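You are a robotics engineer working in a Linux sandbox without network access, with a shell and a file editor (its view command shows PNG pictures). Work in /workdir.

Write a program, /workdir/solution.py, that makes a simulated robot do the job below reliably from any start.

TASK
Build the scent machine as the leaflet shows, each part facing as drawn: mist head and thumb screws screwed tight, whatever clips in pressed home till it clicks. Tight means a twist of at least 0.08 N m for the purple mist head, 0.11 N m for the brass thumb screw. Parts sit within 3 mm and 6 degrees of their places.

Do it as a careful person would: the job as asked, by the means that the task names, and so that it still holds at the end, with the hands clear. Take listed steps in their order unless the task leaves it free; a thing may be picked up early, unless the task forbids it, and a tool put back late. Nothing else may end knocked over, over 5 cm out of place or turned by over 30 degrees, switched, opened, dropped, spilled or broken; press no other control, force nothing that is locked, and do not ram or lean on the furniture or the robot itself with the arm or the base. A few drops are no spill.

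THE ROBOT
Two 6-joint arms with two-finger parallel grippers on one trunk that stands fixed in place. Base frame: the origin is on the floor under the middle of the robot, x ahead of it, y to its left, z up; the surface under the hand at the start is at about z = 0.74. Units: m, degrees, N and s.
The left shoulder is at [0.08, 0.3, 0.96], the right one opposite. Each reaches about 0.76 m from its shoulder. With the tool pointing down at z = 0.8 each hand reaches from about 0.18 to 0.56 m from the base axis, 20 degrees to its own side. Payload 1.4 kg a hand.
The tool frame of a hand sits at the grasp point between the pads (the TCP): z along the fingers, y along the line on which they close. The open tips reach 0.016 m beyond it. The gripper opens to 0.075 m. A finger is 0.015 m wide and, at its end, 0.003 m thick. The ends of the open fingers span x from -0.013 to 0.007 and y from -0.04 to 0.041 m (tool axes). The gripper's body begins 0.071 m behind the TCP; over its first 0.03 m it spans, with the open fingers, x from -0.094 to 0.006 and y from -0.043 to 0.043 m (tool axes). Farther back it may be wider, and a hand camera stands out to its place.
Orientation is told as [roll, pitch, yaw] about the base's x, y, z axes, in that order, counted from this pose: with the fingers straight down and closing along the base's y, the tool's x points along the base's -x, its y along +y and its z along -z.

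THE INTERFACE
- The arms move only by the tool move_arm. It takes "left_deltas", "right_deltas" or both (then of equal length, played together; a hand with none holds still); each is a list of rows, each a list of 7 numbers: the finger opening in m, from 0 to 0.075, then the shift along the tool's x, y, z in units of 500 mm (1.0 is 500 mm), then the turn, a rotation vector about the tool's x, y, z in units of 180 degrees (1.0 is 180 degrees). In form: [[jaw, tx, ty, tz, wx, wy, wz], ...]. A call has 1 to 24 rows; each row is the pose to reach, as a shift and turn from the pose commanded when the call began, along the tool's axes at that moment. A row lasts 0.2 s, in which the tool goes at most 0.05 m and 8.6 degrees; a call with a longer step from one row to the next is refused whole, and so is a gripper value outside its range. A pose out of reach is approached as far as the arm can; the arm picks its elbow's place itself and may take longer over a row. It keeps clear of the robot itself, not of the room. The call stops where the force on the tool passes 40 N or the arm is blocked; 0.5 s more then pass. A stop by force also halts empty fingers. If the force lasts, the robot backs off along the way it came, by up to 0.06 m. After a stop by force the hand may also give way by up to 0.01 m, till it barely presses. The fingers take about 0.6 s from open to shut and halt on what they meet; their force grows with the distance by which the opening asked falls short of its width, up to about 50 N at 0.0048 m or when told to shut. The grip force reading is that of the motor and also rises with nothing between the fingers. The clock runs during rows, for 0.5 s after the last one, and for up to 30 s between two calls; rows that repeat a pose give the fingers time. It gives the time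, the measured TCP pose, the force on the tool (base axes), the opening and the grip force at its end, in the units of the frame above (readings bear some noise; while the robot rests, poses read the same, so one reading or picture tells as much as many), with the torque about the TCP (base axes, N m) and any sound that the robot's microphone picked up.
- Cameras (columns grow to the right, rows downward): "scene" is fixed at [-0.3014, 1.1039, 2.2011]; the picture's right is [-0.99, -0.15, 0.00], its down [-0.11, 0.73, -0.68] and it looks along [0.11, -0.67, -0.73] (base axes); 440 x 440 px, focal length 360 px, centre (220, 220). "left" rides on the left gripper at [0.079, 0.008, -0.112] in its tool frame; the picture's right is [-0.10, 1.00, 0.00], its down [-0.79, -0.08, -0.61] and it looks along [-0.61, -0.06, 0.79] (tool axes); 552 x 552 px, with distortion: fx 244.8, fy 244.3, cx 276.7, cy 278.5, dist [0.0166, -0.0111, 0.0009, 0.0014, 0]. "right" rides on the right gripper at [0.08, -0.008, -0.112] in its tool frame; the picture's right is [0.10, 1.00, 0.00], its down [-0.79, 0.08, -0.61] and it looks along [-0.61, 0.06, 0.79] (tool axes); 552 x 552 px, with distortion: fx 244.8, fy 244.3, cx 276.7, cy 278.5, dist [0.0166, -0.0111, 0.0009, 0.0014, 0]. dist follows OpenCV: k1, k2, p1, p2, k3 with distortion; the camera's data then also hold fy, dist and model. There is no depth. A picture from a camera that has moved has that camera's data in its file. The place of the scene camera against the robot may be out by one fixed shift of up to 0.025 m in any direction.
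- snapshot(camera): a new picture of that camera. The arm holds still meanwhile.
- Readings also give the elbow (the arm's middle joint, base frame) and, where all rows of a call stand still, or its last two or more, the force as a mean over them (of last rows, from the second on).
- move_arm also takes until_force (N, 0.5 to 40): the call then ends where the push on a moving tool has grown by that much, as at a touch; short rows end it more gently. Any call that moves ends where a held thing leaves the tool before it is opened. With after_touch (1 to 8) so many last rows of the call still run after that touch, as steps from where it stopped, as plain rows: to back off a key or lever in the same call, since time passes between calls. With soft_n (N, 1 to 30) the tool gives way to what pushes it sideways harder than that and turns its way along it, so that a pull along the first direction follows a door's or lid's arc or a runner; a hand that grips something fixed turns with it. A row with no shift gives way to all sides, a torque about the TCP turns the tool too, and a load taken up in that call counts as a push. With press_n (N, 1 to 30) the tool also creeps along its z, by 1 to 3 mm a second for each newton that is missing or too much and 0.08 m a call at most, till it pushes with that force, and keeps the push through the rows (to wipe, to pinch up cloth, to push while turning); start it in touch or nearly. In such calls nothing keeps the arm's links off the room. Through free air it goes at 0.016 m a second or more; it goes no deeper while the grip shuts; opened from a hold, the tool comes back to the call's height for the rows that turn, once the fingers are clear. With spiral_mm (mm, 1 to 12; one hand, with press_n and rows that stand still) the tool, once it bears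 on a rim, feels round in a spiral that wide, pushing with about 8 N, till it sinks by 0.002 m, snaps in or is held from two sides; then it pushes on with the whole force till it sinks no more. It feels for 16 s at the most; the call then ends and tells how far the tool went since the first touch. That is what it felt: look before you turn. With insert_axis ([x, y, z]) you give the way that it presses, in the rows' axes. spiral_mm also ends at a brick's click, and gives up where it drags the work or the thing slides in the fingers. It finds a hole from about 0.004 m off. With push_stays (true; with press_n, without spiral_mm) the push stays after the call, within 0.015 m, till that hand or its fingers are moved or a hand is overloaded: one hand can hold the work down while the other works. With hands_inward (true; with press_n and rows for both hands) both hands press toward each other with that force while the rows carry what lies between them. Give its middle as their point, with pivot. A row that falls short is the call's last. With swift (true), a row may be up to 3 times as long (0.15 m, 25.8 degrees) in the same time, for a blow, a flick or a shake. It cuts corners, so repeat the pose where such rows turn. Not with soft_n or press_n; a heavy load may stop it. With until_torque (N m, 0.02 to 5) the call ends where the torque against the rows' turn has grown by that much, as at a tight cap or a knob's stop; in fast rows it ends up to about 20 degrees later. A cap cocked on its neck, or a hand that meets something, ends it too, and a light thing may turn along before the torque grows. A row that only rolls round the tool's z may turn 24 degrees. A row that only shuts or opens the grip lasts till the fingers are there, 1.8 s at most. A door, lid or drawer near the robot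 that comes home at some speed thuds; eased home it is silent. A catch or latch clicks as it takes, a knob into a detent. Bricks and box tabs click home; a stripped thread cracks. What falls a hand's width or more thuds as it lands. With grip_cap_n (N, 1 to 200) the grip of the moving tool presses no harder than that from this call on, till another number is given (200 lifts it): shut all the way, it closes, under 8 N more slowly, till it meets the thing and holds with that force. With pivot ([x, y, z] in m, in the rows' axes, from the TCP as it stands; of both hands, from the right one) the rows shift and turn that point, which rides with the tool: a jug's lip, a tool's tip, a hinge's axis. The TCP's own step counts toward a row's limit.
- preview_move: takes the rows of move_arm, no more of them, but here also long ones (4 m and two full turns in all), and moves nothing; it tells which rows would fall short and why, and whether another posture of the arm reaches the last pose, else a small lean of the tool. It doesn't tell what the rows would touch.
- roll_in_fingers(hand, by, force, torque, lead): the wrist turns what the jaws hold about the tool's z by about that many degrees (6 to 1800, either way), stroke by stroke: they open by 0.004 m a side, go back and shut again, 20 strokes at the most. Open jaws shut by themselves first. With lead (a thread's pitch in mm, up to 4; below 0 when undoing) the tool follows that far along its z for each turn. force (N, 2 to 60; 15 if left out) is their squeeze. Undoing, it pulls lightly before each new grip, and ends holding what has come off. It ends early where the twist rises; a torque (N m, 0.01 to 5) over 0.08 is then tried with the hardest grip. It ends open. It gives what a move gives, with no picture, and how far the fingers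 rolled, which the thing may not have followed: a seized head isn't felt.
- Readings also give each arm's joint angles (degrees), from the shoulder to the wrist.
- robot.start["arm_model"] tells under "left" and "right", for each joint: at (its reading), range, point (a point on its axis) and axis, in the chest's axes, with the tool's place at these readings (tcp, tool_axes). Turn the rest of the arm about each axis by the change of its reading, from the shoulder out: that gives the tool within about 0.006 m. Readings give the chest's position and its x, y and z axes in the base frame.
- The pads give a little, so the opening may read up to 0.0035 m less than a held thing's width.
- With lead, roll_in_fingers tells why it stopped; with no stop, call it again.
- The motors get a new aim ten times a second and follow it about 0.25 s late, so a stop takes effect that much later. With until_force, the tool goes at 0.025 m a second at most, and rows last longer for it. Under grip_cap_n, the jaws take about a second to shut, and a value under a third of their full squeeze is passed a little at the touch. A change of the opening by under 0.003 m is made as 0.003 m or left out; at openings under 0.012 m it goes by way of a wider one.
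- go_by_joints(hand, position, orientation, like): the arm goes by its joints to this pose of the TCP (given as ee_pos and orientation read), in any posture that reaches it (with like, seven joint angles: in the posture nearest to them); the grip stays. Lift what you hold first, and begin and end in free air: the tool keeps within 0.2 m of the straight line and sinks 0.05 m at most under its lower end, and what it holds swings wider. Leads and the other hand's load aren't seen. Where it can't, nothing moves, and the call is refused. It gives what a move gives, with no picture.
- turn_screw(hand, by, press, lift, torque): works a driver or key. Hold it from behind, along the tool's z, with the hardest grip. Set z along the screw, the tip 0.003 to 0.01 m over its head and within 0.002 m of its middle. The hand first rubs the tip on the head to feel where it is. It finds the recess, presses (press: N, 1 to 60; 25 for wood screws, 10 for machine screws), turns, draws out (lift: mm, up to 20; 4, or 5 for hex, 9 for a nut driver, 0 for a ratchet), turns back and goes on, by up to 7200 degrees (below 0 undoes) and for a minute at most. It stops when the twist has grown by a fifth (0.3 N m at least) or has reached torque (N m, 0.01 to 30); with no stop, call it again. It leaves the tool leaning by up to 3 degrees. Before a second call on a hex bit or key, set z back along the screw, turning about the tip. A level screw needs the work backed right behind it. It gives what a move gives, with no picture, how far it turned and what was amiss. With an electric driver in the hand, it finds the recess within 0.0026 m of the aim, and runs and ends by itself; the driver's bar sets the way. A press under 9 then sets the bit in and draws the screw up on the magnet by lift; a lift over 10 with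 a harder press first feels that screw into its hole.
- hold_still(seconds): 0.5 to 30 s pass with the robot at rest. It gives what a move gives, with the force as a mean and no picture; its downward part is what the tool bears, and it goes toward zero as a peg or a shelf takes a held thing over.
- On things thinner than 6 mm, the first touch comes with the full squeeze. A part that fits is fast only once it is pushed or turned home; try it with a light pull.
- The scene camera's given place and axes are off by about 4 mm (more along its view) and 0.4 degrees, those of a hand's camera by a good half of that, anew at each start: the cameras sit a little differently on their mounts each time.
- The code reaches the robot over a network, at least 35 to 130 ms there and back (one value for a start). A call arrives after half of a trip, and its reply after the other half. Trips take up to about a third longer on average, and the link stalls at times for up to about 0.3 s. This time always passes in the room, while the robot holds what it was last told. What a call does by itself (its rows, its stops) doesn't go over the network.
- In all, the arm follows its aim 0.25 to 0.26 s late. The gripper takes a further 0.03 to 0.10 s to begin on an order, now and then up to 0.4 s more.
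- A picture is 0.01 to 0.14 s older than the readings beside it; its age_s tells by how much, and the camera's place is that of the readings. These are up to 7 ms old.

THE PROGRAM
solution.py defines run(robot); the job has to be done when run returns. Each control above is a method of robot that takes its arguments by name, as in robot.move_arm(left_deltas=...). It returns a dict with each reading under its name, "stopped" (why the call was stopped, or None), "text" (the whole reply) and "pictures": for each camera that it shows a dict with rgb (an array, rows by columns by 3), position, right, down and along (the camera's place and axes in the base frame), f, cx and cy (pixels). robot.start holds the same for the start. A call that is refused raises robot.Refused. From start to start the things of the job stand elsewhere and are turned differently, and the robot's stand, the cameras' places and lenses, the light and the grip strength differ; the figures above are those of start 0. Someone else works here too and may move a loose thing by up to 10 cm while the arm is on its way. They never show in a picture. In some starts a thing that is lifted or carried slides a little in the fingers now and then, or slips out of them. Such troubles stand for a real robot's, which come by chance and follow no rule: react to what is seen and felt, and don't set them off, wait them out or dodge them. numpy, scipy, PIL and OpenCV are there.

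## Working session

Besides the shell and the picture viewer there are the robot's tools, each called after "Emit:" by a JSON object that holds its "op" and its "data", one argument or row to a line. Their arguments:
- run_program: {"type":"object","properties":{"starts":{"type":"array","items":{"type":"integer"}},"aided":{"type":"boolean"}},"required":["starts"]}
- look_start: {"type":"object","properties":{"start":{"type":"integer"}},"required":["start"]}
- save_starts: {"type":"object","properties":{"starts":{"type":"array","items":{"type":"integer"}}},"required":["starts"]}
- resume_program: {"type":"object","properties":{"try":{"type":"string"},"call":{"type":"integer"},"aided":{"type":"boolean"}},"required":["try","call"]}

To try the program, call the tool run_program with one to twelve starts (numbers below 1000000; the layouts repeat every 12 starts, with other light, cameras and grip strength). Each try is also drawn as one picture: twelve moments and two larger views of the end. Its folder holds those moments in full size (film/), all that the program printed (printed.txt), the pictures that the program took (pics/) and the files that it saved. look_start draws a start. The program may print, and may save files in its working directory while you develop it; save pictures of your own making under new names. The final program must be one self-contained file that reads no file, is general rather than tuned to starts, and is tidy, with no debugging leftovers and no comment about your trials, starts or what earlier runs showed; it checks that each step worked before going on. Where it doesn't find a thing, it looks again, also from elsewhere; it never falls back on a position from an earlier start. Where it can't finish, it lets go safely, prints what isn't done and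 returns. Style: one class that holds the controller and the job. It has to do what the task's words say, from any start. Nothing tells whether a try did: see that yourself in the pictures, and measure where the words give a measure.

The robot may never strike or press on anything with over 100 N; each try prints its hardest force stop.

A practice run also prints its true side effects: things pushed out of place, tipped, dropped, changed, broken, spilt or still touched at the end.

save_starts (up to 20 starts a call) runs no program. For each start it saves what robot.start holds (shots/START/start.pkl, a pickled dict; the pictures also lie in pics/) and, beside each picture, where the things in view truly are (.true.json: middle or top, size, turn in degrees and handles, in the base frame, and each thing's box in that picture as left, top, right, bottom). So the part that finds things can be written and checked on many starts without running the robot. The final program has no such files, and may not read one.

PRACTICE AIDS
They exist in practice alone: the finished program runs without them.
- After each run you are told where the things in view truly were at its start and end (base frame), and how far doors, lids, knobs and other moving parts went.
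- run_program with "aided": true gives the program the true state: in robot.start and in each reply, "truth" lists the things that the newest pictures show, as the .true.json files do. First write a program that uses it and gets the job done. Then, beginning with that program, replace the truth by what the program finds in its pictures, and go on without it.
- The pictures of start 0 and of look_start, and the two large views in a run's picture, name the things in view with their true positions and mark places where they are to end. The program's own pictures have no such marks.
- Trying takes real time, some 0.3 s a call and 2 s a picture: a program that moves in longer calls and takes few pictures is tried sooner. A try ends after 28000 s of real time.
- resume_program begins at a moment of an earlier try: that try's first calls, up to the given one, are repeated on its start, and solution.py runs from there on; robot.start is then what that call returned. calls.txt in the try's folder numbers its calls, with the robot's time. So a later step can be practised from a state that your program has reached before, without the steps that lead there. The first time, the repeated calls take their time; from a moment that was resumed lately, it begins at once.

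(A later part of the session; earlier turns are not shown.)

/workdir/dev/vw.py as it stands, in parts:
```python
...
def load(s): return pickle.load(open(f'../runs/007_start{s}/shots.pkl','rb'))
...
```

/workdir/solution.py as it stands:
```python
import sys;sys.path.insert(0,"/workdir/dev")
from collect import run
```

```bash
cd /workdir; cat src/m_class.py src/n_see.py dev/build.py dev/collect.py dev/t_cal.py dev/off.py dev/truth.py
```

```text
# ---------------------------------------------------------------- the controller and the job


class Trouble(Exception):
    """A step did not work out."""


class ScentMachineBuilder:
    """Finds the parts with the hand cameras and puts the machine together."""

    def __init__(self, robot):
        self.robot, self.reading = robot, robot.start
        self.rng = np.random.default_rng(0)
        self.errors = {hand: np.zeros(18) for hand in SIDE}
        self.drift = {hand: np.eye(4) for hand in SIDE}  # what the last picture showed beyond the errors
        self.gain = {hand: np.ones(3) for hand in SIDE}
        self.aim = {hand: self.read_pose(hand) for hand in SIDE}  # the pose last commanded
        self.jaw = {hand: JAW_OPEN for hand in SIDE}
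        self.mount = {}
        for hand in SIDE:
            picture = robot.start["pictures"][hand]
            camera = at(*(1000 * np.array(picture["position"]) - [0, 0, TABLE_HEIGHT]))
            axes = np.array([picture["right"], picture["down"], picture["along"]])
            camera[:3, :3] = Rotation.from_matrix(axes.T).as_matrix()
            self.mount[hand] = inv(self.aim[hand]) @ camera
        self.things, self.views, self.table = {}, [], None

    # ------------------------------------------------------------ readings

    def read_pose(self, hand):
        T = at(*(1000 * np.array(self.reading[hand + "_ee_pos"]) - [0, 0, TABLE_HEIGHT]))
        T[:3, :3] = Rotation.from_euler("xyz", self.reading[hand + "_orientation"], degrees=True).as_matrix()
        return T @ DOWN

    def joints(self, hand):
        return inverse(hand, self.read_pose(hand))[0]

    def tool(self, hand):
        return self.drift[hand] @ true_pose(hand, self.errors[hand], self.joints(hand))

    def opening(self, hand):
        return 1000 * self.reading[hand + "_gripper_width"]

    # ------------------------------------------------------------ looking

    def others(self, *left_out):
        """All things whose place is known, but for these."""
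        return [t for t in self.things.values() if t.T is not None and not any(t is u for u in left_out)]

    def snap(self, hand):
        picture = self.robot.snapshot(camera=hand)["pictures"][hand]
        gain = table_gain(picture["rgb"])
        if gain is not None:
            self.gain[hand] = gain
        view = make_view(picture, self.gain[hand], self.tool(hand) @ self.mount[hand])
        view.hand, view.q, view.jaw = hand, self.joints(hand), self.opening(hand)
        return view

    def mask_fingers(self, view):
        view.free &= 1 - outline_mask(view, finger_pieces(view.jaw), view.T @ inv(self.mount[view.hand]), 2)

    def fit_mount(self, hand, views):
        """Finds how the camera truly sits on the hand, from the outline of the open fingers."""
        for view in views:
            view.T = self.mount[hand]
        pairs = [(view, solid(finger_pieces(view.jaw, 4)), np.eye(4), []) for view in views]
        for _, shape, _, _ in pairs:
            shape.sharp[:] = False
        fits = [fit_edges(pairs, at(*start), spread(2, 0.25), (6, 4, 3, 2, 1.5, 1.5), np.eye(4))
                for start in ((0, 0, 0), (2, 2, 0), (2, -2, 0), (-2, 2, 0), (-2, -2, 0))]
        best = max(fits, key=lambda fit: fit.support)
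        self.mount[hand] = inv(best.T) @ self.mount[hand]
        self.note("mount", hand, best.support, step_between(np.eye(4), best.T))  #DBG

    def place_cameras(self, views):
        for view in views:
            view.T = true_pose(view.hand, self.errors[view.hand], view.q) @ self.mount[view.hand]

    def sight(self, thing, view, T, doubt):
        """Fits a large thing, believed within about doubt mm of T, in a single view."""
        starts, reaches = [T], (3, 2, 2, 1.5)
        if doubt > 3:
            sigma = np.r_[doubt, doubt, doubt / 2, doubt / 12, doubt / 12, doubt / 5] * 0.7
            tried, scores = climb([view], thing.shape, np.array([T] * 4), sigma, self.rng, 6)
            starts = tried[np.argsort(-scores)[:2]] if doubt > 10 else [T, tried[scores.argmax()]]
            reaches = (9, 7, 5, 4, 3, 2, 1.5)
        pairs = [(view, thing.shape, np.eye(4), self.others(thing))]
        fit = max((fit_edges(pairs, start, spread(doubt, doubt / 5), reaches, T) for start in starts),
                  key=lambda f: f.support)
        lever = np.eye(6)
        lever[:3, 3:] = np.radians(np.cross(T[:3, 3] - view.T[:3, 3], np.eye(3)))
        cov = 2 * inv(fit.information + 1e-4 * np.eye(6)) + lever @ spread(0.7, 0.12) @ lever.T
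        return SimpleNamespace(thing=thing, hand=view.hand, q=view.q, T=fit.T, seen=inv(view.T) @ fit.T, cov=cov,
                               support=fit.support, count=fit.count)

    def showing(self, thing, T, views):
        """The views that show much of a thing at T, the best first."""
        points = apply(T, thing.shape.points[::7])
        share = [in_sight(v, points, self.others(thing)).mean() for v in views]
        merit = [s / norm(v.T[:3, 3] - T[:3, 3]) for s, v in zip(share, views)]
        return [views[k] for k in np.argsort(merit)[::-1] if share[k] > 0.3]

    def find_large(self, thing, views, doubt):
        """Searches the table for the chassis, the cover or a tray; tells whether it was found."""
        x, y, yaw = (a.ravel() for a in np.mgrid[320:760:25, -540:541:25, 0:180:15])
        T = at(x, y, TRAY_FLOOR * (thing.name == "cover")) @ about("z", yaw)
        scores, starts = likeness(views[::2], thing.shape, T), []
        for _ in range(3):
            for known in starts + [t.T for t in self.others(thing) if thing.name != "cover" != t.name]:
                scores[np.hypot(x - known[0, 3], y - known[1, 3]) < 120] = -1
            starts.append(T[scores.argmax()])
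        starts, scores = climb(views, thing.shape, np.array(starts), np.r_[10, 10, 0, 0, 0, 6], self.rng, 5)
        best, found = 0.0, None
        for T in starts[scores > 0.6 * scores.max()]:
            shown = self.showing(thing, T, views)[:4 if doubt > 10 else 3]
            for turned in T @ about("z", np.arange(0, 360, 90 if "tray" in thing.name else 180)):
                fits = [self.sight(thing, view, turned, doubt) for view in shown]
                merits = [fit.count * max(fit.support - 0.45, 0) for fit in fits]
                self.note("large", thing.name, turned[:2, 3], np.array([f.support for f in fits]), sum(merits))  #DBG
                if sum(merits) > best:
                    best, found = sum(merits), levelled(fits[np.argmax(merits)].T, T[2, 3])
        thing.T = found
        return found is not None

    def calibrate_arms(self, views):
        """Finds the large things, and from them how far the arms' readings are off."""
        def take(marks, doubt):
            found = [self.sight(t, view, t.T, doubt) for t in marks for view in self.showing(t, t.T, views)]
            self.note("sight", np.array([s.support for s in found]))  #DBG
            return [s for s in found if s.support > max(0.5, 0.72 * max(s.support for s in found))]

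        sightings = []
        for name, doubt in (("chassis", 20), ("cover", 8), ("parts tray", 6), ("fittings tray", 6)):
            if self.find_large(self.things[name], views, doubt if sightings else 20) and name != "cover":
                sightings += take([self.things[name]], doubt)
                self.errors = calibrate(self.errors, sightings, self.mount)
                self.place_cameras(views)
        self.sightings = take([t for t in self.others() if t.name != "cover"], 2)
        self.errors = calibrate(self.errors, self.sightings, self.mount)
        self.place_cameras(views)

    def anchor(self, view, marks):
        """Corrects a view's pose by things that stand still; gives the correction."""
        tool = view.T @ inv(self.mount[view.hand])
        pairs = [(view, t.shape, inv(tool) @ t.T, self.others(t)) for t in marks]
        fit = fit_edges(pairs, tool, spread(1.5, 0.3), (4, 3, 2, 1.5))
        correction = tool @ inv(fit.T) if fit.support > 0.4 and fit.count > 60 else np.eye(4)
        view.T = correction @ view.T
        self.note("anchor", view.hand, fit.support, fit.count, step_between(tool, correction @ tool))  #DBG
        return correction

    def note(self, *words):  #DBG
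        pass  #DBG

"""python3 dev/build.py [final]: joins src/*.py into dev/main.py (and, with 'final', strips #DBG lines into solution.py)"""
import glob,sys
src=''.join(open(f).read() for f in sorted(glob.glob('/workdir/src/[a-z]_*.py')))
open('/workdir/dev/main.py','w').write(src)
if 'final' in sys.argv:
    open('/workdir/solution.py','w').write(''.join(l for l in src.splitlines(True) if '#DBG' not in l).rstrip()+'\n')
import sys;sys.path.insert(0,'/workdir/dev')
from main import *
import pickle
def orientation(T): return Rotation.from_matrix((T@DOWN)[:3,:3]).as_euler('xyz',degrees=True)
SURVEY=[(380,470,220,10,5,0),(470,380,200,75,5,0),(545,320,190,0,25,0),(390,290,235,0,0,0),(450,280,200,-75,10,0),(500,90,200,-15,22,0),(380,120,215,-25,0,0),(420,110,170,-85,25,0)]
def spot(h,x,y,z,yaw,pitch,roll):
    s=SIDE[h];return at(x,s*y,z)@about('z',s*yaw)@about('y',-pitch)@DOWN
def run(robot):
    shots=[];aim={}
    def park(h):
        T=spot(h,220,430,260,20,0,0);aim[h]=T
        return robot.go_by_joints(hand=h,position=list((T[:3,3]+[0,0,740])/1e3),orientation=list(orientation(T)))
    for h in SIDE:park(h)
    for h in SIDE:
        for sp in SURVEY:
            q0=inverse(h,aim[h])[0];q1=inverse(h,spot(h,*sp))[0];n=2
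            while True:
                Ts=forward(h,np.linspace(q0,q1,n));d,a=apart(Ts[:-1],Ts[1:])
                if d.max()<40 and a.max()<7.5:break
                n+=1
            for i in range(1,n,24):
                st=step_between(np.eye(4),inv(aim[h])@Ts[i:i+24]);r=robot.move_arm(**{h+'_deltas':np.c_[np.full(len(st),.075),st[:,:3]/500,st[:,3:]/180].tolist()});aim[h]=Ts[i:i+24][-1]
                if r['stopped']:print(r['stopped'])
            s=robot.snapshot(camera=h);shots.append(dict(hand=h,reading={k:v for k,v in r.items() if k not in('pictures','truth')},picture=s['pictures'][h],truth=s.get('truth')))
        park(h)
    pickle.dump(shots,open('shots.pkl','wb'))
if __name__=='__main__':
    for sp in SURVEY:print(inverse('left',spot('left',*sp)))
    print(inverse('left',spot('left',220,430,260,20,0,0)))
from off import *
from truth import union
def fmt(w): return ' '.join('%.2f'%x if isinstance(x,float) else str(x) for x in w)
class Fake:
    def __init__(s,n):
        s.shots=pickle.load(open(f'/workdir/runs/011_start{n}/shots.pkl','rb'));s.start=dict(s.shots[0]['reading'],pictures={})
        for x in s.shots[::8]:
            h=x['hand'];s.start['pictures'][h]=x['picture'];s.start.update({k:v for k,v in x['reading'].items() if k.startswith(h)})
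    def snapshot(s,camera): return {'pictures':{camera:s.cur['picture']}}
def calibrated(n,verbose=False):
    r=Fake(n);b=ScentMachineBuilder(r)
    if verbose:b.note=lambda *w:print(fmt(w))
    for k in("chassis","cover","fittings tray","parts tray"):b.things[k]=SimpleNamespace(name=k,shape=SHAPES[k],T=None)
    V=[]
    for x in r.shots:b.reading=x['reading'];r.cur=x;V.append(b.snap(x['hand']))
    for h in SIDE:b.fit_mount(h,[v for v in V if v.hand==h][::2])
    b.place_cameras(V)
    for v in V:b.mask_fingers(v)
    b.calibrate_arms(V);b.views=V;b.truth=union(x['truth'] for x in r.shots)
    return b
if __name__=='__main__':
  for n in sys.argv[1:]:
    t=time.time();b=calibrated(n,len(sys.argv)==2);print('start',n,'time %.1f'%(time.time()-t),len(b.sightings))
    for h in SIDE:print(' ',b.errors[h].round(1))
    print(' ',[(k[:3],t.T is not None and (t.T[:3,3].round().tolist(),round(float(np.degrees(np.arctan2(t.T[1,0],t.T[0,0]))),1))) for k,t in b.things.items()],[(p,y) for n,p,y,_ in b.truth if n=='chassis'])
    E=[]
    for v in b.views:T=v.T@inv(b.mount[v.hand]);E.append(step_between(T,b.anchor(v,[t for t in b.others() if t.name!='cover'])@T))
    print('  anchor rms',np.sqrt(np.mean(np.square(E),0)))
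    if len(sys.argv)==2:show([crop(v,t.T[:3,3],170,[(t.shape,t.T)],380,others=b.others()) for t in b.others() for v in b.showing(t,t.T,b.views)[:2]],4)
# offline helpers on top of main.py
import sys,pickle,time;sys.path.insert(0,'/workdir/dev')
import main
from main import *
np.set_printoptions(precision=2,suppress=True,linewidth=170)
def mmT(T): T=T.copy();T[:3,3]=T[:3,3]*1e3-[0,0,740];return T
def camT(p):
    C=at(*(np.array(p['position'])*1e3-[0,0,740]));C[:3,:3]=Rotation.from_matrix(np.array([p['right'],p['down'],p['along']]).T).as_matrix();return C
def tile(ims,cols):
    ims=list(ims)
    while len(ims)%cols: ims.append(np.zeros_like(ims[0]))
    return np.vstack([np.hstack(ims[i:i+cols]) for i in range(0,len(ims),cols)])
def crop(view,P,half,items=(),n=300,label='',others=(),gamma=.8):
    """zoomed crop about world point P with edge overlays; items=(shape,T)"""
    u,d=project(view,np.asarray(P,float));r=half*view.focal[0]/d;k=n/(2*r)
    M=np.array([[k,0,n/2-k*u[0]],[0,k,n/2-k*u[1]]]);im=cv2.warpAffine(view.image,M,(n,n),flags=cv2.INTER_CUBIC)
    im=np.ascontiguousarray((np.clip(im/255,0,1)**gamma*255).astype('u1')[...,::-1])
    for j,(shape,T) in enumerate(items):
        i,_=visible_edges(view,shape,T,[o for o in others if o.T is not T])
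        for x in project(view,apply(T,shape.points[i]))[0]@M[:,:2].T+M[:,2]: cv2.circle(im,(int(x[0]*16),int(x[1]*16)),11,((0,255,255),(255,0,255))[j>0],-1,cv2.LINE_AA,4)
    im=np.ascontiguousarray(im[::-1,::-1]);cv2.putText(im,label,(3,12),0,.4,(255,255,255),1)
    return im
def show(ims,cols,name='m'): cv2.imwrite(f'/workdir/pics/{name}.png',tile(ims,cols))
def rawview(p):
    K=np.array([[p['f'],0,p['cx']],[0,p['fy'],p['cy']],[0,0,1]])
    m=cv2.initUndistortRectifyMap(K,np.array(p['dist']),None,K,(552,552),cv2.CV_32FC2)[0]
    im=cv2.GaussianBlur(cv2.remap(p['rgb'].astype('f4'),m,None,cv2.INTER_CUBIC),(0,0),.5)
    free=np.zeros((552,552),'u1');free[4:-4,4:-4]=1
    return SimpleNamespace(image=im,T=camT(p),focal=K[[0,1],[0,1]],centre=K[:2,2],free=free,hand=p.get('hand'))
def bundle(build,par,free,obs,rounds=(2.5,2,1.5,1.2),sig=1.0,spacing=1.5,quiet=False):
    """obs: list of namespaces(pairs=[(view,key,others)],T,cov,prior); build(par,key)->pieces. refines poses and parameters"""
    for R in rounds:
        cache={};M=[]
        for o in obs:
            rows=[]
            for view,key,others in o.pairs:
                if key not in cache:
                    S=solid(build(par,key),spacing);dP=[]
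                    for k in free:
                        dV=(np.concatenate([p.corners.reshape(-1,3) for p in build(dict(par,**{k:par[k]+.1}),key)])-S.corners)/.1
                        dP.append(dV[S.ends[:,0]]*(1-S.share[:,None])+dV[S.ends[:,1]]*S.share[:,None])
                    cache[key]=S,np.array(dP)
                S,dP=cache[key];sm=visible_edges(view,S,o.T,others)
                if not len(sm[0]):continue
                J,d,c,sz=edge_terms(view,S,o.T,sm,o.T[:3,3],R)
                rows.append((J[:,:6],np.einsum('kij,ij->ik',dP[:,sm[0]],J[:,:3]@o.T[:3,:3]),d,c*sz/.36))
            if rows:M.append((o,*map(np.concatenate,zip(*rows))))
        x=np.zeros(len(free));xs=[np.zeros(6)]*len(M)
        for it in range(6):
            H=np.eye(len(free))*sig;g=-x*sig;keep=[]
            for (o,A,B,d,w),xi in zip(M,xs):
                r=d-A@xi-B@x;W=w/(1+(r/(R/4))**2);P=inv(o.cov);Hi=inv(A.T@(A*W[:,None])+P);C=A.T@(B*W[:,None]);gi=A.T@(W*r)+P@(step_between(o.T,o.prior)-xi)
                H+=B.T@(B*W[:,None])-C.T@Hi@C;g+=B.T@(W*r)-C.T@Hi@gi;keep.append((Hi,C,gi))
            dx=np.linalg.solve(H,g);x+=dx;xs=[xi+Hi@(gi-C@dx) for xi,(Hi,C,gi) in zip(xs,keep)]
        for k,v in zip(free,x):par[k]+=v
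        for m,xi in zip(M,xs):m[0].T=nudged(m[0].T,xi)
    sd=np.sqrt(np.diag(inv(H)))
    if not quiet:print(' '.join('%s=%.2f(%.2f)'%(k,par[k],e) for k,e in zip(free,sd)),'| med res %.2f'%np.median(np.abs(np.concatenate([m[3][m[4]>.5] for m in M]))))
import pickle,numpy as np
SHORT={'chassis':'chassis','fan':'fan','filter':'filter','pump':'pump','bottle':'bottle','tube':'tube','cover':'cover','blue cell':'cell','strap':'strap','card':'card','bridge':'bridge','mist':'mist head','screw':'screw','wheel':'wheel','nozzle':'nozzle','fittings':'fittings tray','parts board':'parts tray','leaflet':'leaflet'}
def short(n): return [v for k,v in SHORT.items() if k in n][0]
def union(lists):
    out=[]
    for L in lists:
        for t in L or []:
            p=np.array(t['centre'])*1e3-[0,0,740];n=short(t['name'])
            if not any(o[0]==n and np.linalg.norm(o[1]-p)<6 for o in out):out.append((n,p,t['yaw'],t['tilt']))
    return sorted(out,key=lambda o:o[0])
if __name__=='__main__':
    for s in range(24,36):
        U=union(x['truth'] for x in pickle.load(open(f'../runs/011_start{s}/shots.pkl','rb')))
        print(s%12,len(U),'; '.join('%s %d,%d,%d y%d t%d'%(n,*p.round(),y,t) for n,p,y,t in U if n in('screw','card','tube','nozzle','wheel','bridge','fan','leaflet') and (t>4 or n in('nozzle','wheel','leaflet'))))
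```

```bash
cd /workdir; ls pics start0 start0/pics runs/011_start24 runs/007_start0; cat dev/vw.py dev/show_truth.py dev/mont.py; cat start0/pics/000_left.json; python3 -c "
import pickle
s=pickle.load(open('runs/011_start24/shots.pkl','rb'))
for t in s[3]['truth']:print(t)
print(s[3]['reading'])"
```

```text
pics:
leaf.png
m.png
m2.png

runs/007_start0:
calls.txt
film
film.png
log.txt
pics
printed.txt
shots.pkl
solution.py

runs/011_start24:
calls.txt
film
film.png
pics
printed.txt
shots.pkl
solution.py

start0:
pics

start0/pics:
000_left.json
000_left.png
000_right.json
000_right.png
000_scene.json
000_scene.png
from base import *
import sys
def load(s): return pickle.load(open(f'../runs/007_start{s}/shots.pkl','rb'))
if __name__=='__main__':
  ims=[];D={}
  for a in sys.argv[1:]:
    s,n=a.split(':');A=D.setdefault(s,None) or load(s);D[s]=A
    r=[zoom(p,p['tag'][1],.15 if n=='cover' else .075 if n=='strap' else .04,200) for p in A if n in p['tag'][0]][:6]
    ims+=r+[np.zeros((200,200,3),'u1')]*(6-len(r))
  cv2.imwrite('../pics/m.png',tile(ims,6))
import json,sys,pickle
for s in sys.argv[1:]:
    print('--- start',s)
    seen={}
    for c in ['left','right','scene']:
        d=json.load(open(f'shots/{s}/pics/000_{c}.true.json'))
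        for t in d['things']:
            seen[(t['name'],tuple(t['centre']))]=t
    for k,t in sorted(seen.items()):
        print('%-24s'%t['name'],t['centre'],t['size'],t['yaw'],t['tilt'],t['foot_top_z'],{k:v for k,v in t.items() if k not in('name','centre','size','yaw','tilt','foot_top_z','box')})
import cv2,sys,numpy as np
def mont(files,out,cols=2,scale=1.0,crop=None,rot=False):
    ims=[]
    for f in files:
        im=cv2.imread(f)
        if crop: im=im[crop[1]:crop[3],crop[0]:crop[2]]
        if rot: im=cv2.rotate(im,cv2.ROTATE_180)
        ims.append(cv2.resize(im,None,fx=scale,fy=scale,interpolation=cv2.INTER_CUBIC))
    h=max(i.shape[0] for i in ims);w=max(i.shape[1] for i in ims)
    rows=(len(ims)+cols-1)//cols
    M=np.zeros((rows*h,cols*w,3),np.uint8)
    for k,i in enumerate(ims):
        M[k//cols*h:k//cols*h+i.shape[0],k%cols*w:k%cols*w+i.shape[1]]=i
    cv2.imwrite(out,M)
{"position": [0.2279, 0.3068, 1.098], "right": [0.1061, 0.9943, 0.0082], "down": [0.7851, -0.0888, 0.613], "along": [0.6102, -0.0586, -0.79], "f": 244.8, "cx": 276.7, "cy": 278.5, "fy": 244.3, "dist": [0.0166, -0.0111, 0.0009, 0.0014, 0], "model": "radial", "age_s": 0.022}{'name': 'scent machine chassis', 'centre': [0.51, -0.123, 0.784], 'size': [0.23, 0.135, 0.089], 'yaw': 97.0, 'tilt': 0, 'foot_top_z': [0.74, 0.829]}
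{'name': 'black fan', 'centre': [0.524, -0.286, 0.76], 'size': [0.04, 0.012, 0.04], 'yaw': 25.0, 'tilt': 0, 'foot_top_z': [0.74, 0.78]}
{'name': 'yellow air filter', 'centre': [0.412, -0.449, 0.768], 'size': [0.04, 0.008, 0.04], 'yaw': -90.0, 'tilt': 0, 'foot_top_z': [0.748, 0.788]}
{'name': 'air pump', 'centre': [0.628, -0.402, 0.771], 'size': [0.027, 0.027, 0.05], 'yaw': -40.0, 'tilt': 0, 'foot_top_z': [0.746, 0.796]}
{'name': 'square oil bottle', 'centre': [0.567, -0.437, 0.769], 'size': [0.036, 0.036, 0.046], 'yaw': 28.0, 'tilt': 0, 'foot_top_z': [0.746, 0.792]}
{'name': 'white suction tube', 'centre': [0.493, -0.483, 0.763], 'size': [0.014, 0.014, 0.047], 'yaw': -118.0, 'tilt': 75, 'foot_top_z': [0.748, 0.778]}
{'name': 'white cover', 'centre': [0.572, 0.185, 0.794], 'size': [0.224, 0.129, 0.097], 'yaw': -90.0, 'tilt': 0, 'foot_top_z': [0.746, 0.843]}
{'name': 'blue cell', 'centre': [0.343, 0.3, 0.747], 'size': [0.05, 0.014, 0.015], 'yaw': -69.0, 'tilt': 99, 'foot_top_z': [0.739, 0.755]}
{'name': 'blue cell', 'centre': [0.42, 0.18, 0.753], 'size': [0.05, 0.014, 0.015], 'yaw': 40.0, 'tilt': 9, 'foot_top_z': [0.745, 0.761]}
{'name': 'blue cell', 'centre': [0.448, 0.268, 0.756], 'size': [0.05, 0.014, 0.015], 'yaw': -90.0, 'tilt': 0, 'foot_top_z': [0.749, 0.763]}
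{'name': 'blue cell', 'centre': [0.428, 0.103, 0.753], 'size': [0.05, 0.014, 0.015], 'yaw': 107.0, 'tilt': 153, 'foot_top_z': [0.743, 0.763]}
{'name': 'red cell strap', 'centre': [0.467, 0.13, 0.751], 'size': [0.016, 0.12, 0.01], 'yaw': 0.0, 'tilt': 0, 'foot_top_z': [0.746, 0.756]}
{'name': 'green circuit card', 'centre': [0.361, -0.555, 0.746], 'size': [0.05, 0.011, 0.038], 'yaw': -76.0, 'tilt': 95, 'foot_top_z': [0.739, 0.754]}
{'name': 'orange air bridge', 'centre': [0.46, -0.416, 0.753], 'size': [0.05, 0.014, 0.014], 'yaw': 100.0, 'tilt': 0, 'foot_top_z': [0.746, 0.76]}
{'name': 'purple mist head', 'centre': [0.593, -0.338, 0.761], 'size': [0.03, 0.03, 0.048], 'yaw': -168.0, 'tilt': 90, 'foot_top_z': [0.742, 0.781]}
{'name': 'brass thumb screw', 'centre': [0.344, -0.45, 0.752], 'size': [0.02, 0.02, 0.024], 'yaw': 67.0, 'tilt': 0, 'foot_top_z': [0.74, 0.764]}
{'stopped': None, 'text': "clock: 10.7\nleft_ee_pos: [0.3926, 0.2903, 0.9737]\nleft_orientation: [-0.1, -0.1, -0.2]\nleft_force: [5.8, 0.4, 1.3]\nleft_torque: [-0.01, 0.07, -0.03]\nleft_gripper_width: 0.075\nleft_grip_force: 0.1\nleft_joint angles: [1.5, 23.3, 0.0, 77.9, 78.8, 89.9, 1.3]\nleft_elbow: [0.184, 0.2969, 1.2022]\nright_ee_pos: [0.2193, -0.43, 1.0]\nright_orientation: [-0.1, 0.3, -20.1]\nright_force: [0.2, -0.1, 0.8]\nright_torque: [0.03, 0.04, 0.0]\nright_gripper_width: 0.075\nright_grip_force: 0.1\nright_joint angles: [-35.8, -5.0, 0.0, 104.9, 80.4, 90.1, -15.6]\nright_elbow: [0.0582, -0.2979, 1.2231]\nleft joints allow a turn about the tool's z of: [120.0, -120.0]\nchest position: [-0.0001, -0.0002, 0.9601]\nchest axes: [[1.0, 0.0, 0.0], [0.0, 1.0, 0.0], [0.0, 0.0, 1.0]]", 'clock': 10.7, 'left_ee_pos': [0.3926, 0.2903, 0.9737], 'left_orientation': [-0.1, -0.1, -0.2], 'left_force': [5.8, 0.4, 1.3], 'left_torque':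 [-0.01, 0.07, -0.03], 'left_gripper_width': 0.075, 'left_grip_force': 0.1, 'left_joint angles': [1.5, 23.3, 0.0, 77.9, 78.8, 89.9, 1.3], 'left_elbow': [0.184, 0.2969, 1.2022], 'right_ee_pos': [0.2193, -0.43, 1.0], 'right_orientation': [-0.1, 0.3, -20.1], 'right_force': [0.2, -0.1, 0.8], 'right_torque': [0.03, 0.04, 0.0], 'right_gripper_width': 0.075, 'right_grip_force': 0.1, 'right_joint angles': [-35.8, -5.0, 0.0, 104.9, 80.4, 90.1, -15.6], 'right_elbow': [0.0582, -0.2979, 1.2231], "left joints allow a turn about the tool's z of": [120.0, -120.0], 'chest position': [-0.0001, -0.0002, 0.9601], 'chest axes': [[1.0, 0.0, 0.0], [0.0, 1.0, 0.0], [0.0, 0.0, 1.0]]}
```

View /workdir/start0/pics/000_scene.png

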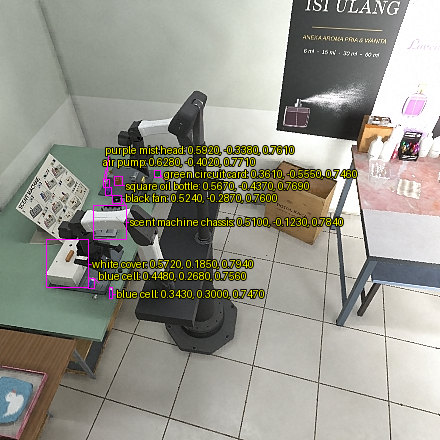

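View /workdir/pics/leaf.png

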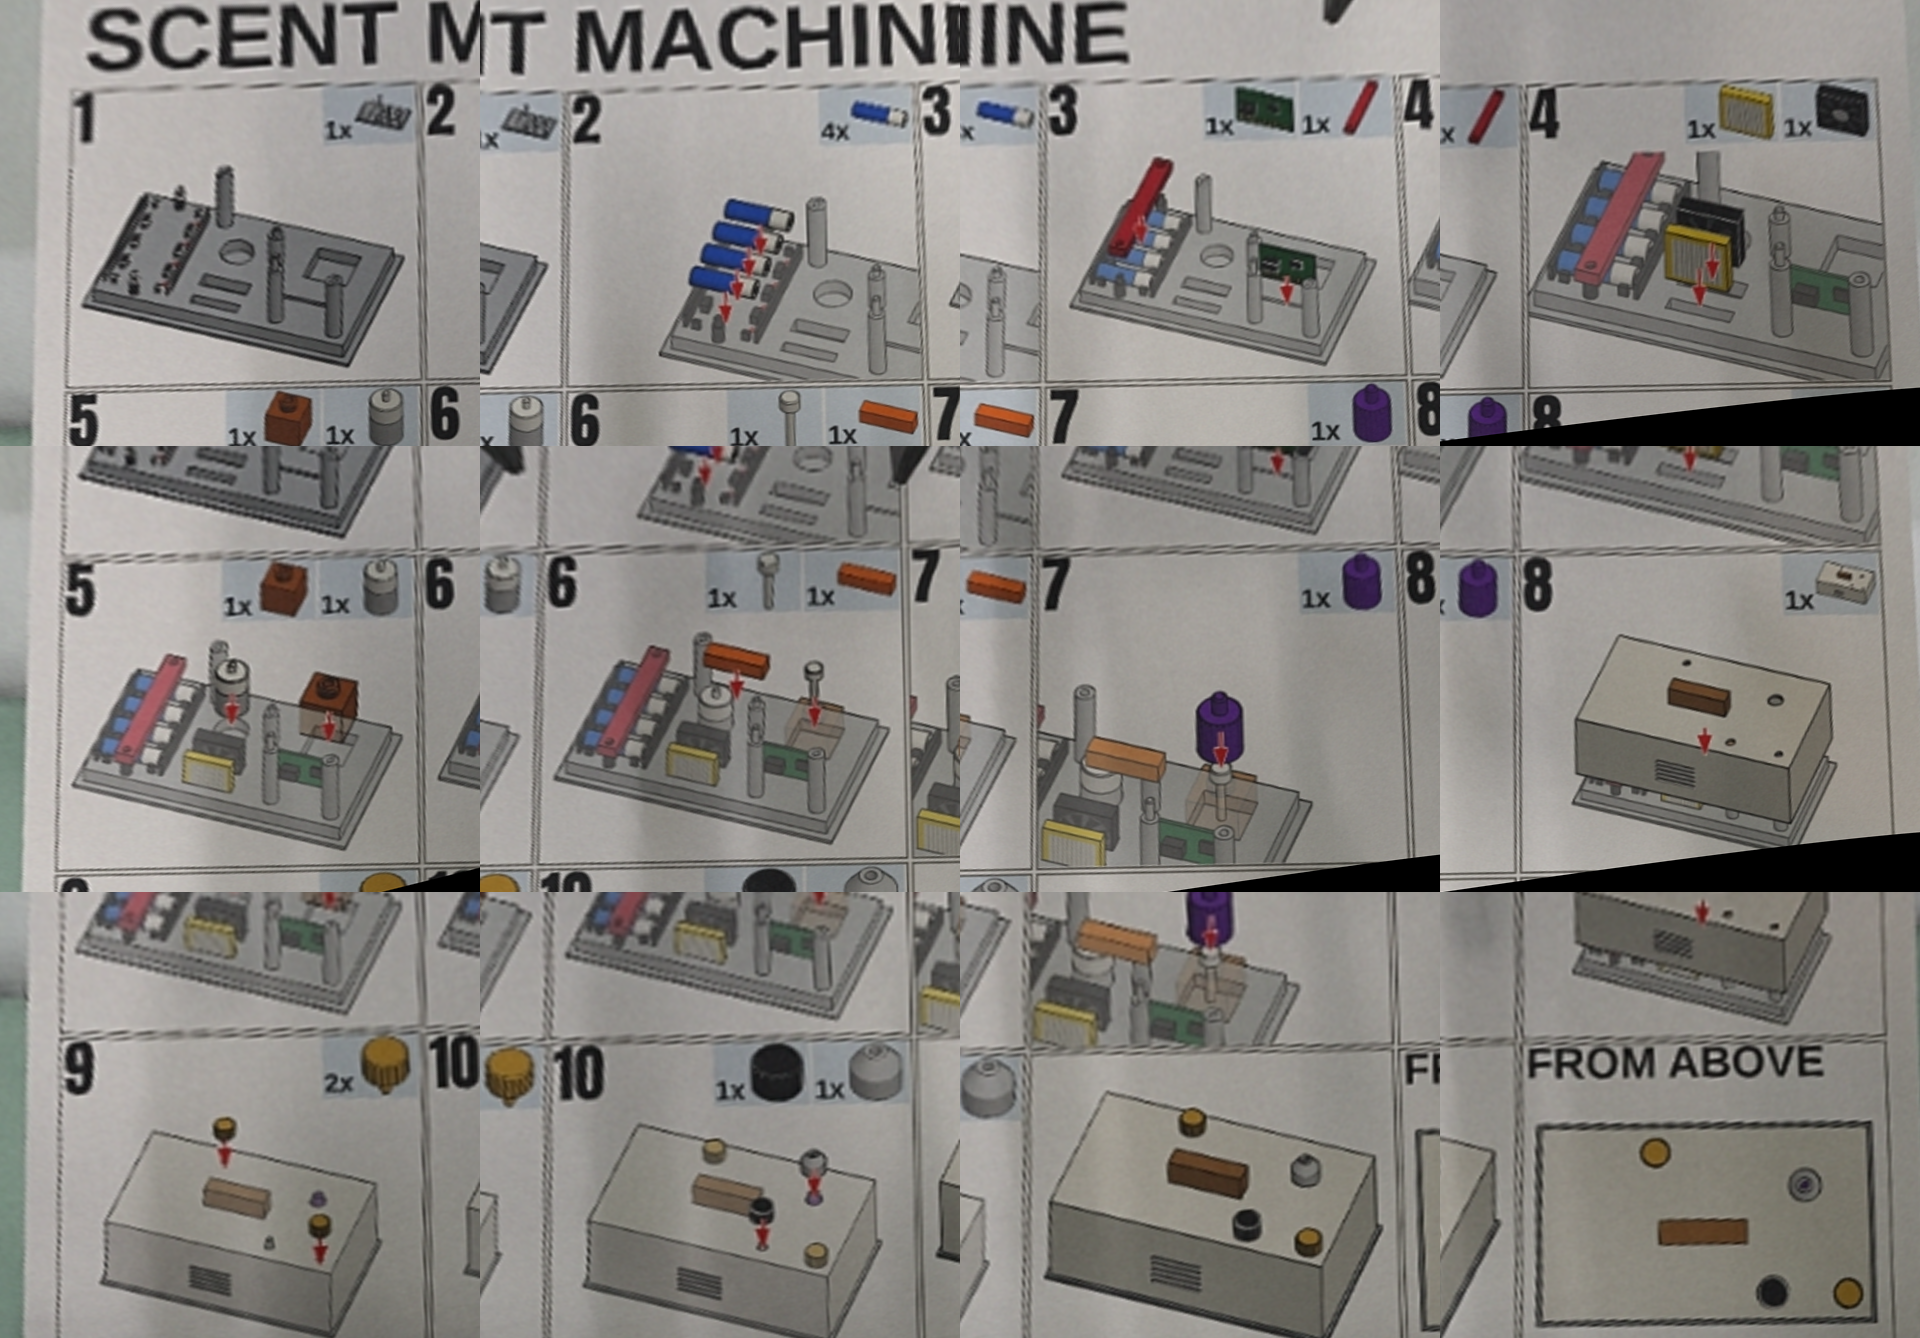

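```bash
cd /workdir/dev; export OMP_NUM_THREADS=1; python3 build.py; python3 t_cal.py 24 | cut -c1-200 | grep -v anchor
```

```text
mount left 0.96 [-0.05 -1.81  0.1  -0.05 -0.16 -0.01]
mount right 0.96 [1.96 0.2  1.89 0.24 0.04 0.17]
large chassis [ 502.08 -125.18] [0.74 0.74 0.77 0.86] 1539.67
large chassis [ 502.08 -125.18] [0.21 0.35 0.33 0.34] 0.00
large chassis [ 535.12 -500.38] [0.24 0.22 0.19 0.13] 0.00
large chassis [ 535.12 -500.38] [0.26 0.17 0.19 0.13] 0.00
large chassis [ 468.68 -369.17] [0.18 0.19 0.23 0.26] 0.00
large chassis [ 468.68 -369.17] [0.23 0.24 0.31 0.13] 0.00
sight [0.74 0.77 0.86 0.74 0.68 0.79 0.8  0.83 0.69 0.65 0.65 0.72]
large cover [572.79 194.9 ] [0.69 0.71 0.75] 421.53
large cover [572.79 194.9 ] [0.81 0.88 0.86] 638.20
large cover [752.57 -44.57] [0.48 0.42 0.44] 9.02
large cover [752.57 -44.57] [0.52 0.43 0.45] 23.74
large cover [ 755.79 -213.44] [0.54 0.53 0.29] 51.75
large cover [ 755.79 -213.44] [0.35 0.26 0.39] 0.00
large parts tray [ 525.33 -440.64] [0.63 0.53 0.61] 557.77
large parts tray [ 525.33 -440.64] [0.45 0.44 0.46] 10.54
large parts tray [ 525.33 -440.64] [0.59 0.55 0.59] 539.54
large parts tray [ 525.33 -440.64] [0.42 0.38 0.49] 58.87
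large parts tray [489.6 198.2] [0.49 0.48 0.64] 273.77
large parts tray [489.6 198.2] [0.73 0.77 0.61] 636.39
large parts tray [489.6 198.2] [0.69 0.52 0.31] 267.12
large parts tray [489.6 198.2] [0.41 0.76 0.56] 479.64
sight [0.7  0.78 0.65 0.66 0.66]
large fittings tray [ 524.41 -442.14] [0.56 0.51 0.59] 479.66
large fittings tray [ 524.41 -442.14] [0.4  0.35 0.45] 0.00
large fittings tray [ 524.41 -442.14] [0.81 0.66 0.75] 1361.42
large fittings tray [ 524.41 -442.14] [0.47 0.34 0.46] 44.80
sight [0.81 0.66 0.75 0.77 0.64 0.83 0.67 0.5 ]
sight [0.73 0.74 0.77 0.68 0.87 0.79 0.8  0.83 0.69 0.68 0.8  0.77 0.67 0.75 0.77 0.58 0.82 0.67 0.52 0.68 0.76 0.78 0.63 0.65]
start 24 time 15.4 22
  [-0.6 -0.6  0.2  0.4  2.5 -0.2 -0.1  0.3  0.4  0.6 -1.5 -0.3  0.4 -0.  -0.2 -0.1 -0.   0. ]
  [ 1.6 -1.1 -0.5 -1.6  1.4  1.4  0.6  0.2  0.4 -0.6  1.5 -0.5 -0.6 -0.4  0.3 -0.   0.1  0. ]
  [('cha', ([514.0, -113.0, 0.0], 97.9)), ('cov', ([573.0, 196.0, 6.0], -89.1)), ('fit', ([524.0, -439.0, 0.0], -89.1)), ('par', ([501.0, 194.0, 0.0], 90.9))] [(array([ 510., -123.,   44.]), 97.0)]
```

View /workdir/pics/m.png

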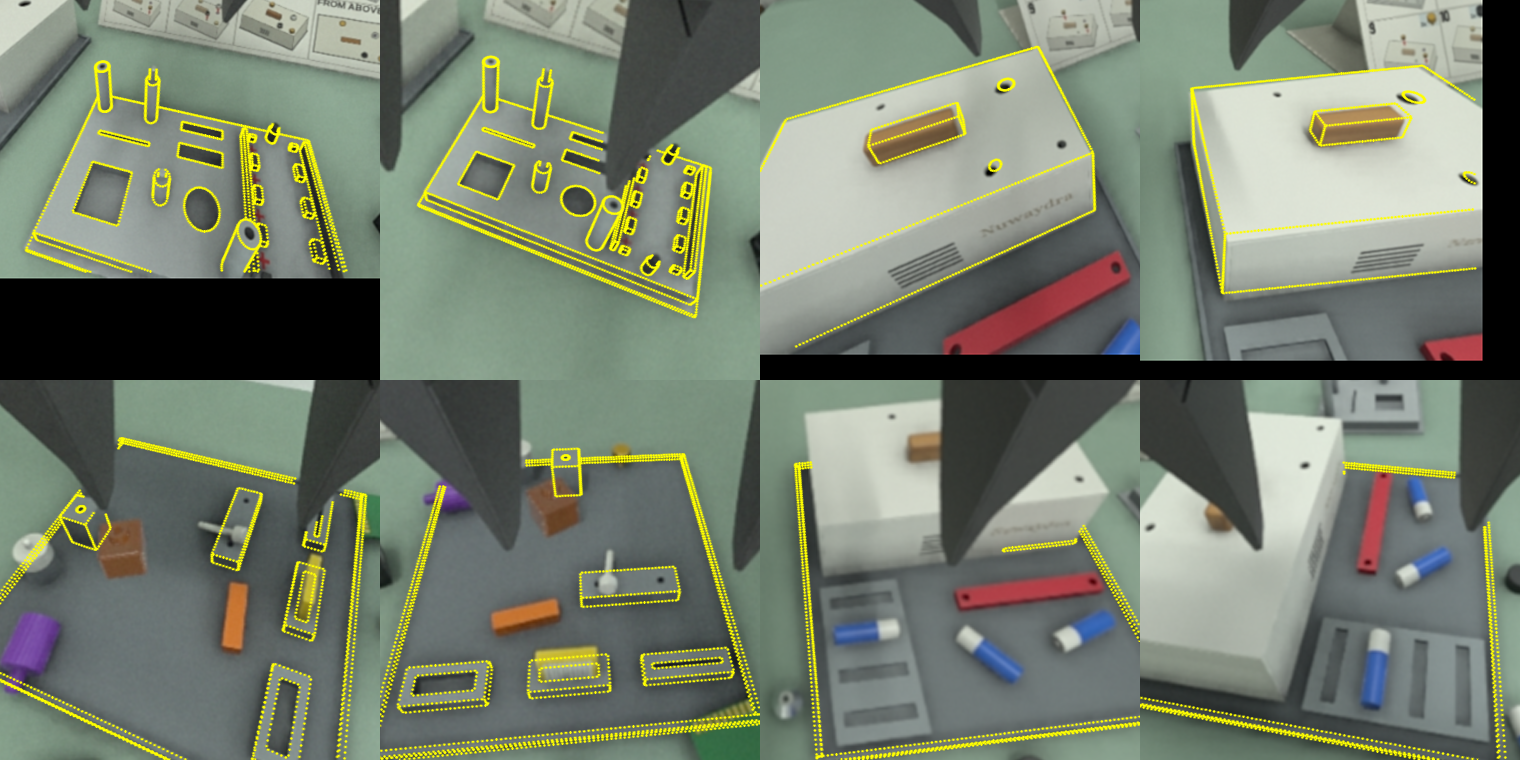

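```bash
cd /workdir/dev; export OMP_NUM_THREADS=1; python3 - <<'E'
import pickle,collections,numpy as np
for s in (0,2,3):
    A=pickle.load(open(f'../runs/007_start{s}/shots.pkl','rb'))
    print(s,len(A),A[0].keys())
    c=collections.Counter((p['tag'][0],tuple(np.round(p['tag'][1],3))) for p in A)
    print({k[0][-10:]+str(i):v for i,(k,v) in enumerate(c.items())})
print(A[0]['tag'])
E
python3 vw.py 0:cell 0:card 2:card 3:card 0:fan 3:fan 0:filter 0:bottle
```

```text
0 92 dict_keys(['position', 'right', 'down', 'along', 'f', 'cx', 'cy', 'fy', 'dist', 'model', 'age_s', 'rgb', 'hand', 'tag', 'truth', 'T', 'q', 'w', 'force'])Traceback (most recent call last):
  File "<stdin>", line 5, in <module>
    self.update(iterable, **kwds)
    ~~~~~~~~~~~^^^^^^^^^^^^^^^^^^
    _count_elements(self, iterable)
    ~~~~~~~~~~~~~~~^^^^^^^^^^^^^^^^
  File "<stdin>", line 5, in <genexpr>
IndexError: tuple index out of range
```

View /workdir/pics/m.png

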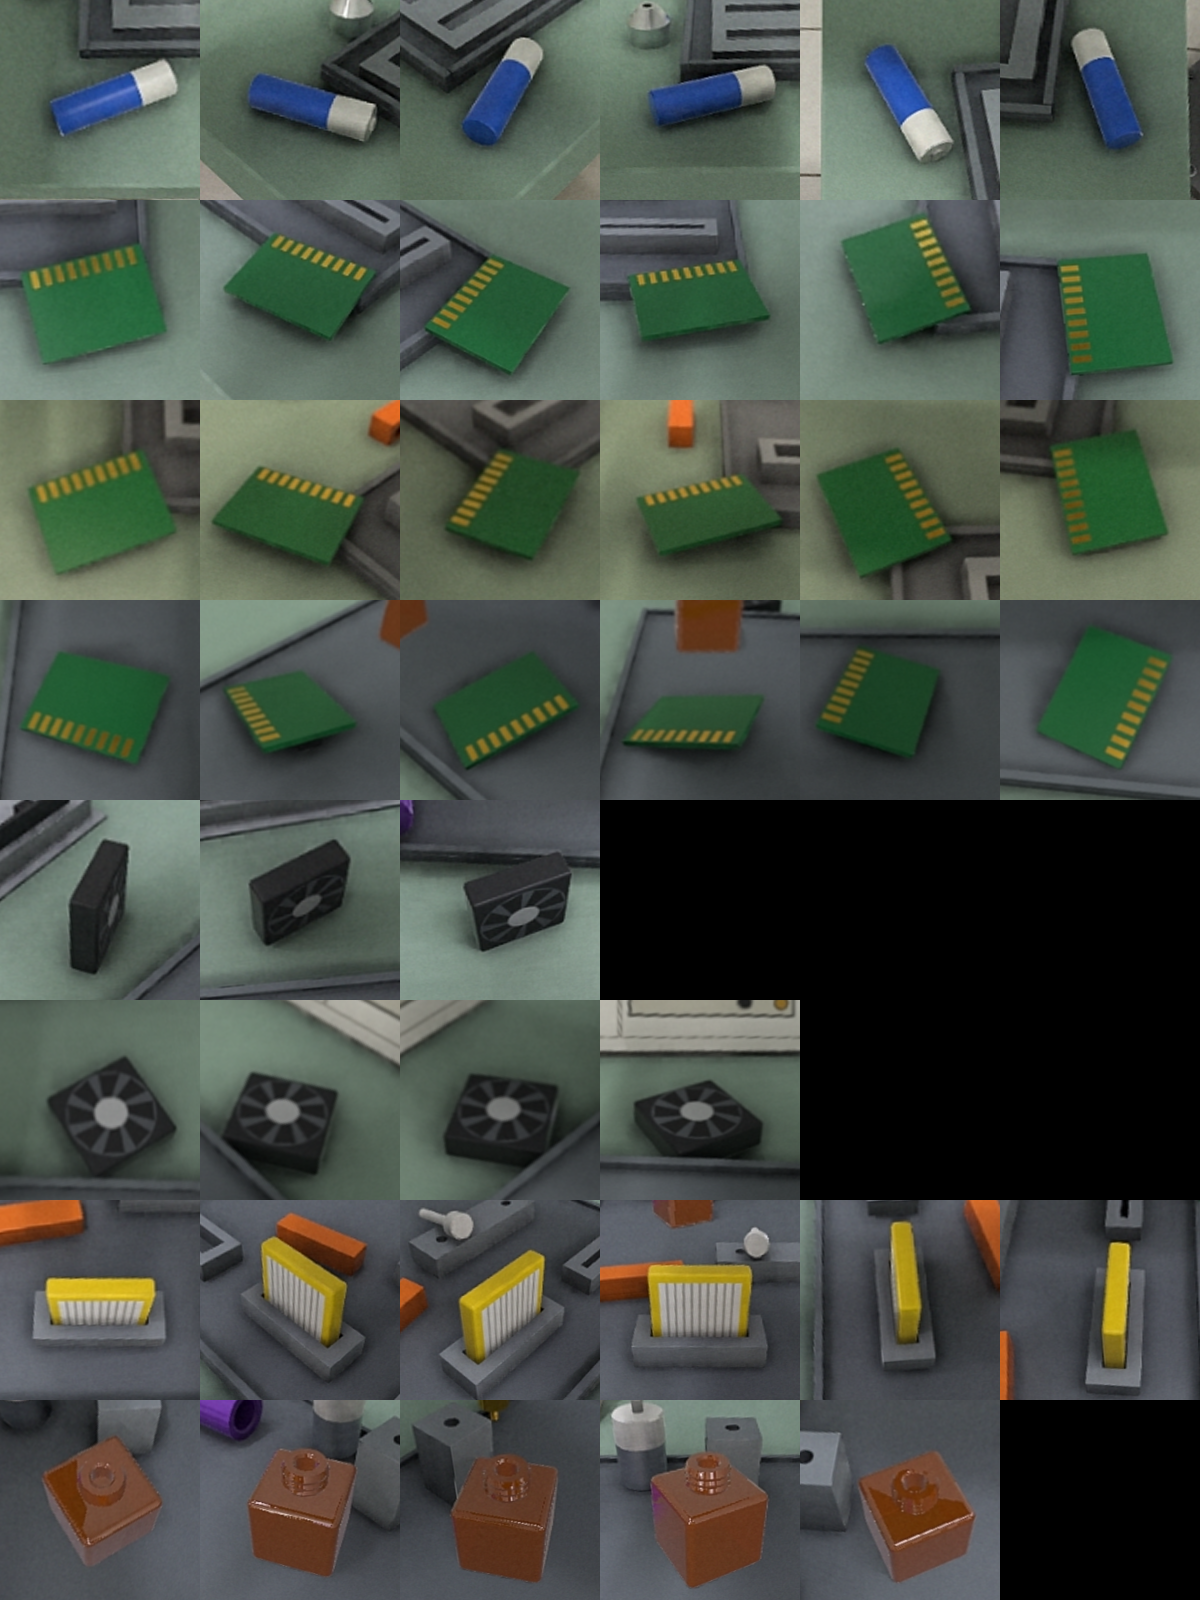

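```bash
cd /workdir/dev; export OMP_NUM_THREADS=1; python3 vw.py 0:pump 0:tube 3:tube 2:bridge 0:mist 2:mist 0:screw 2:screw 0:wheel 0:nozzle 0:strap; python3 -c "
import cv2;im=cv2.imread('../pics/m.png');cv2.imwrite('../pics/m.png',cv2.resize(im,None,fx=.8,fy=.8,interpolation=cv2.INTER_AREA))"
```

```text
(no output)
```

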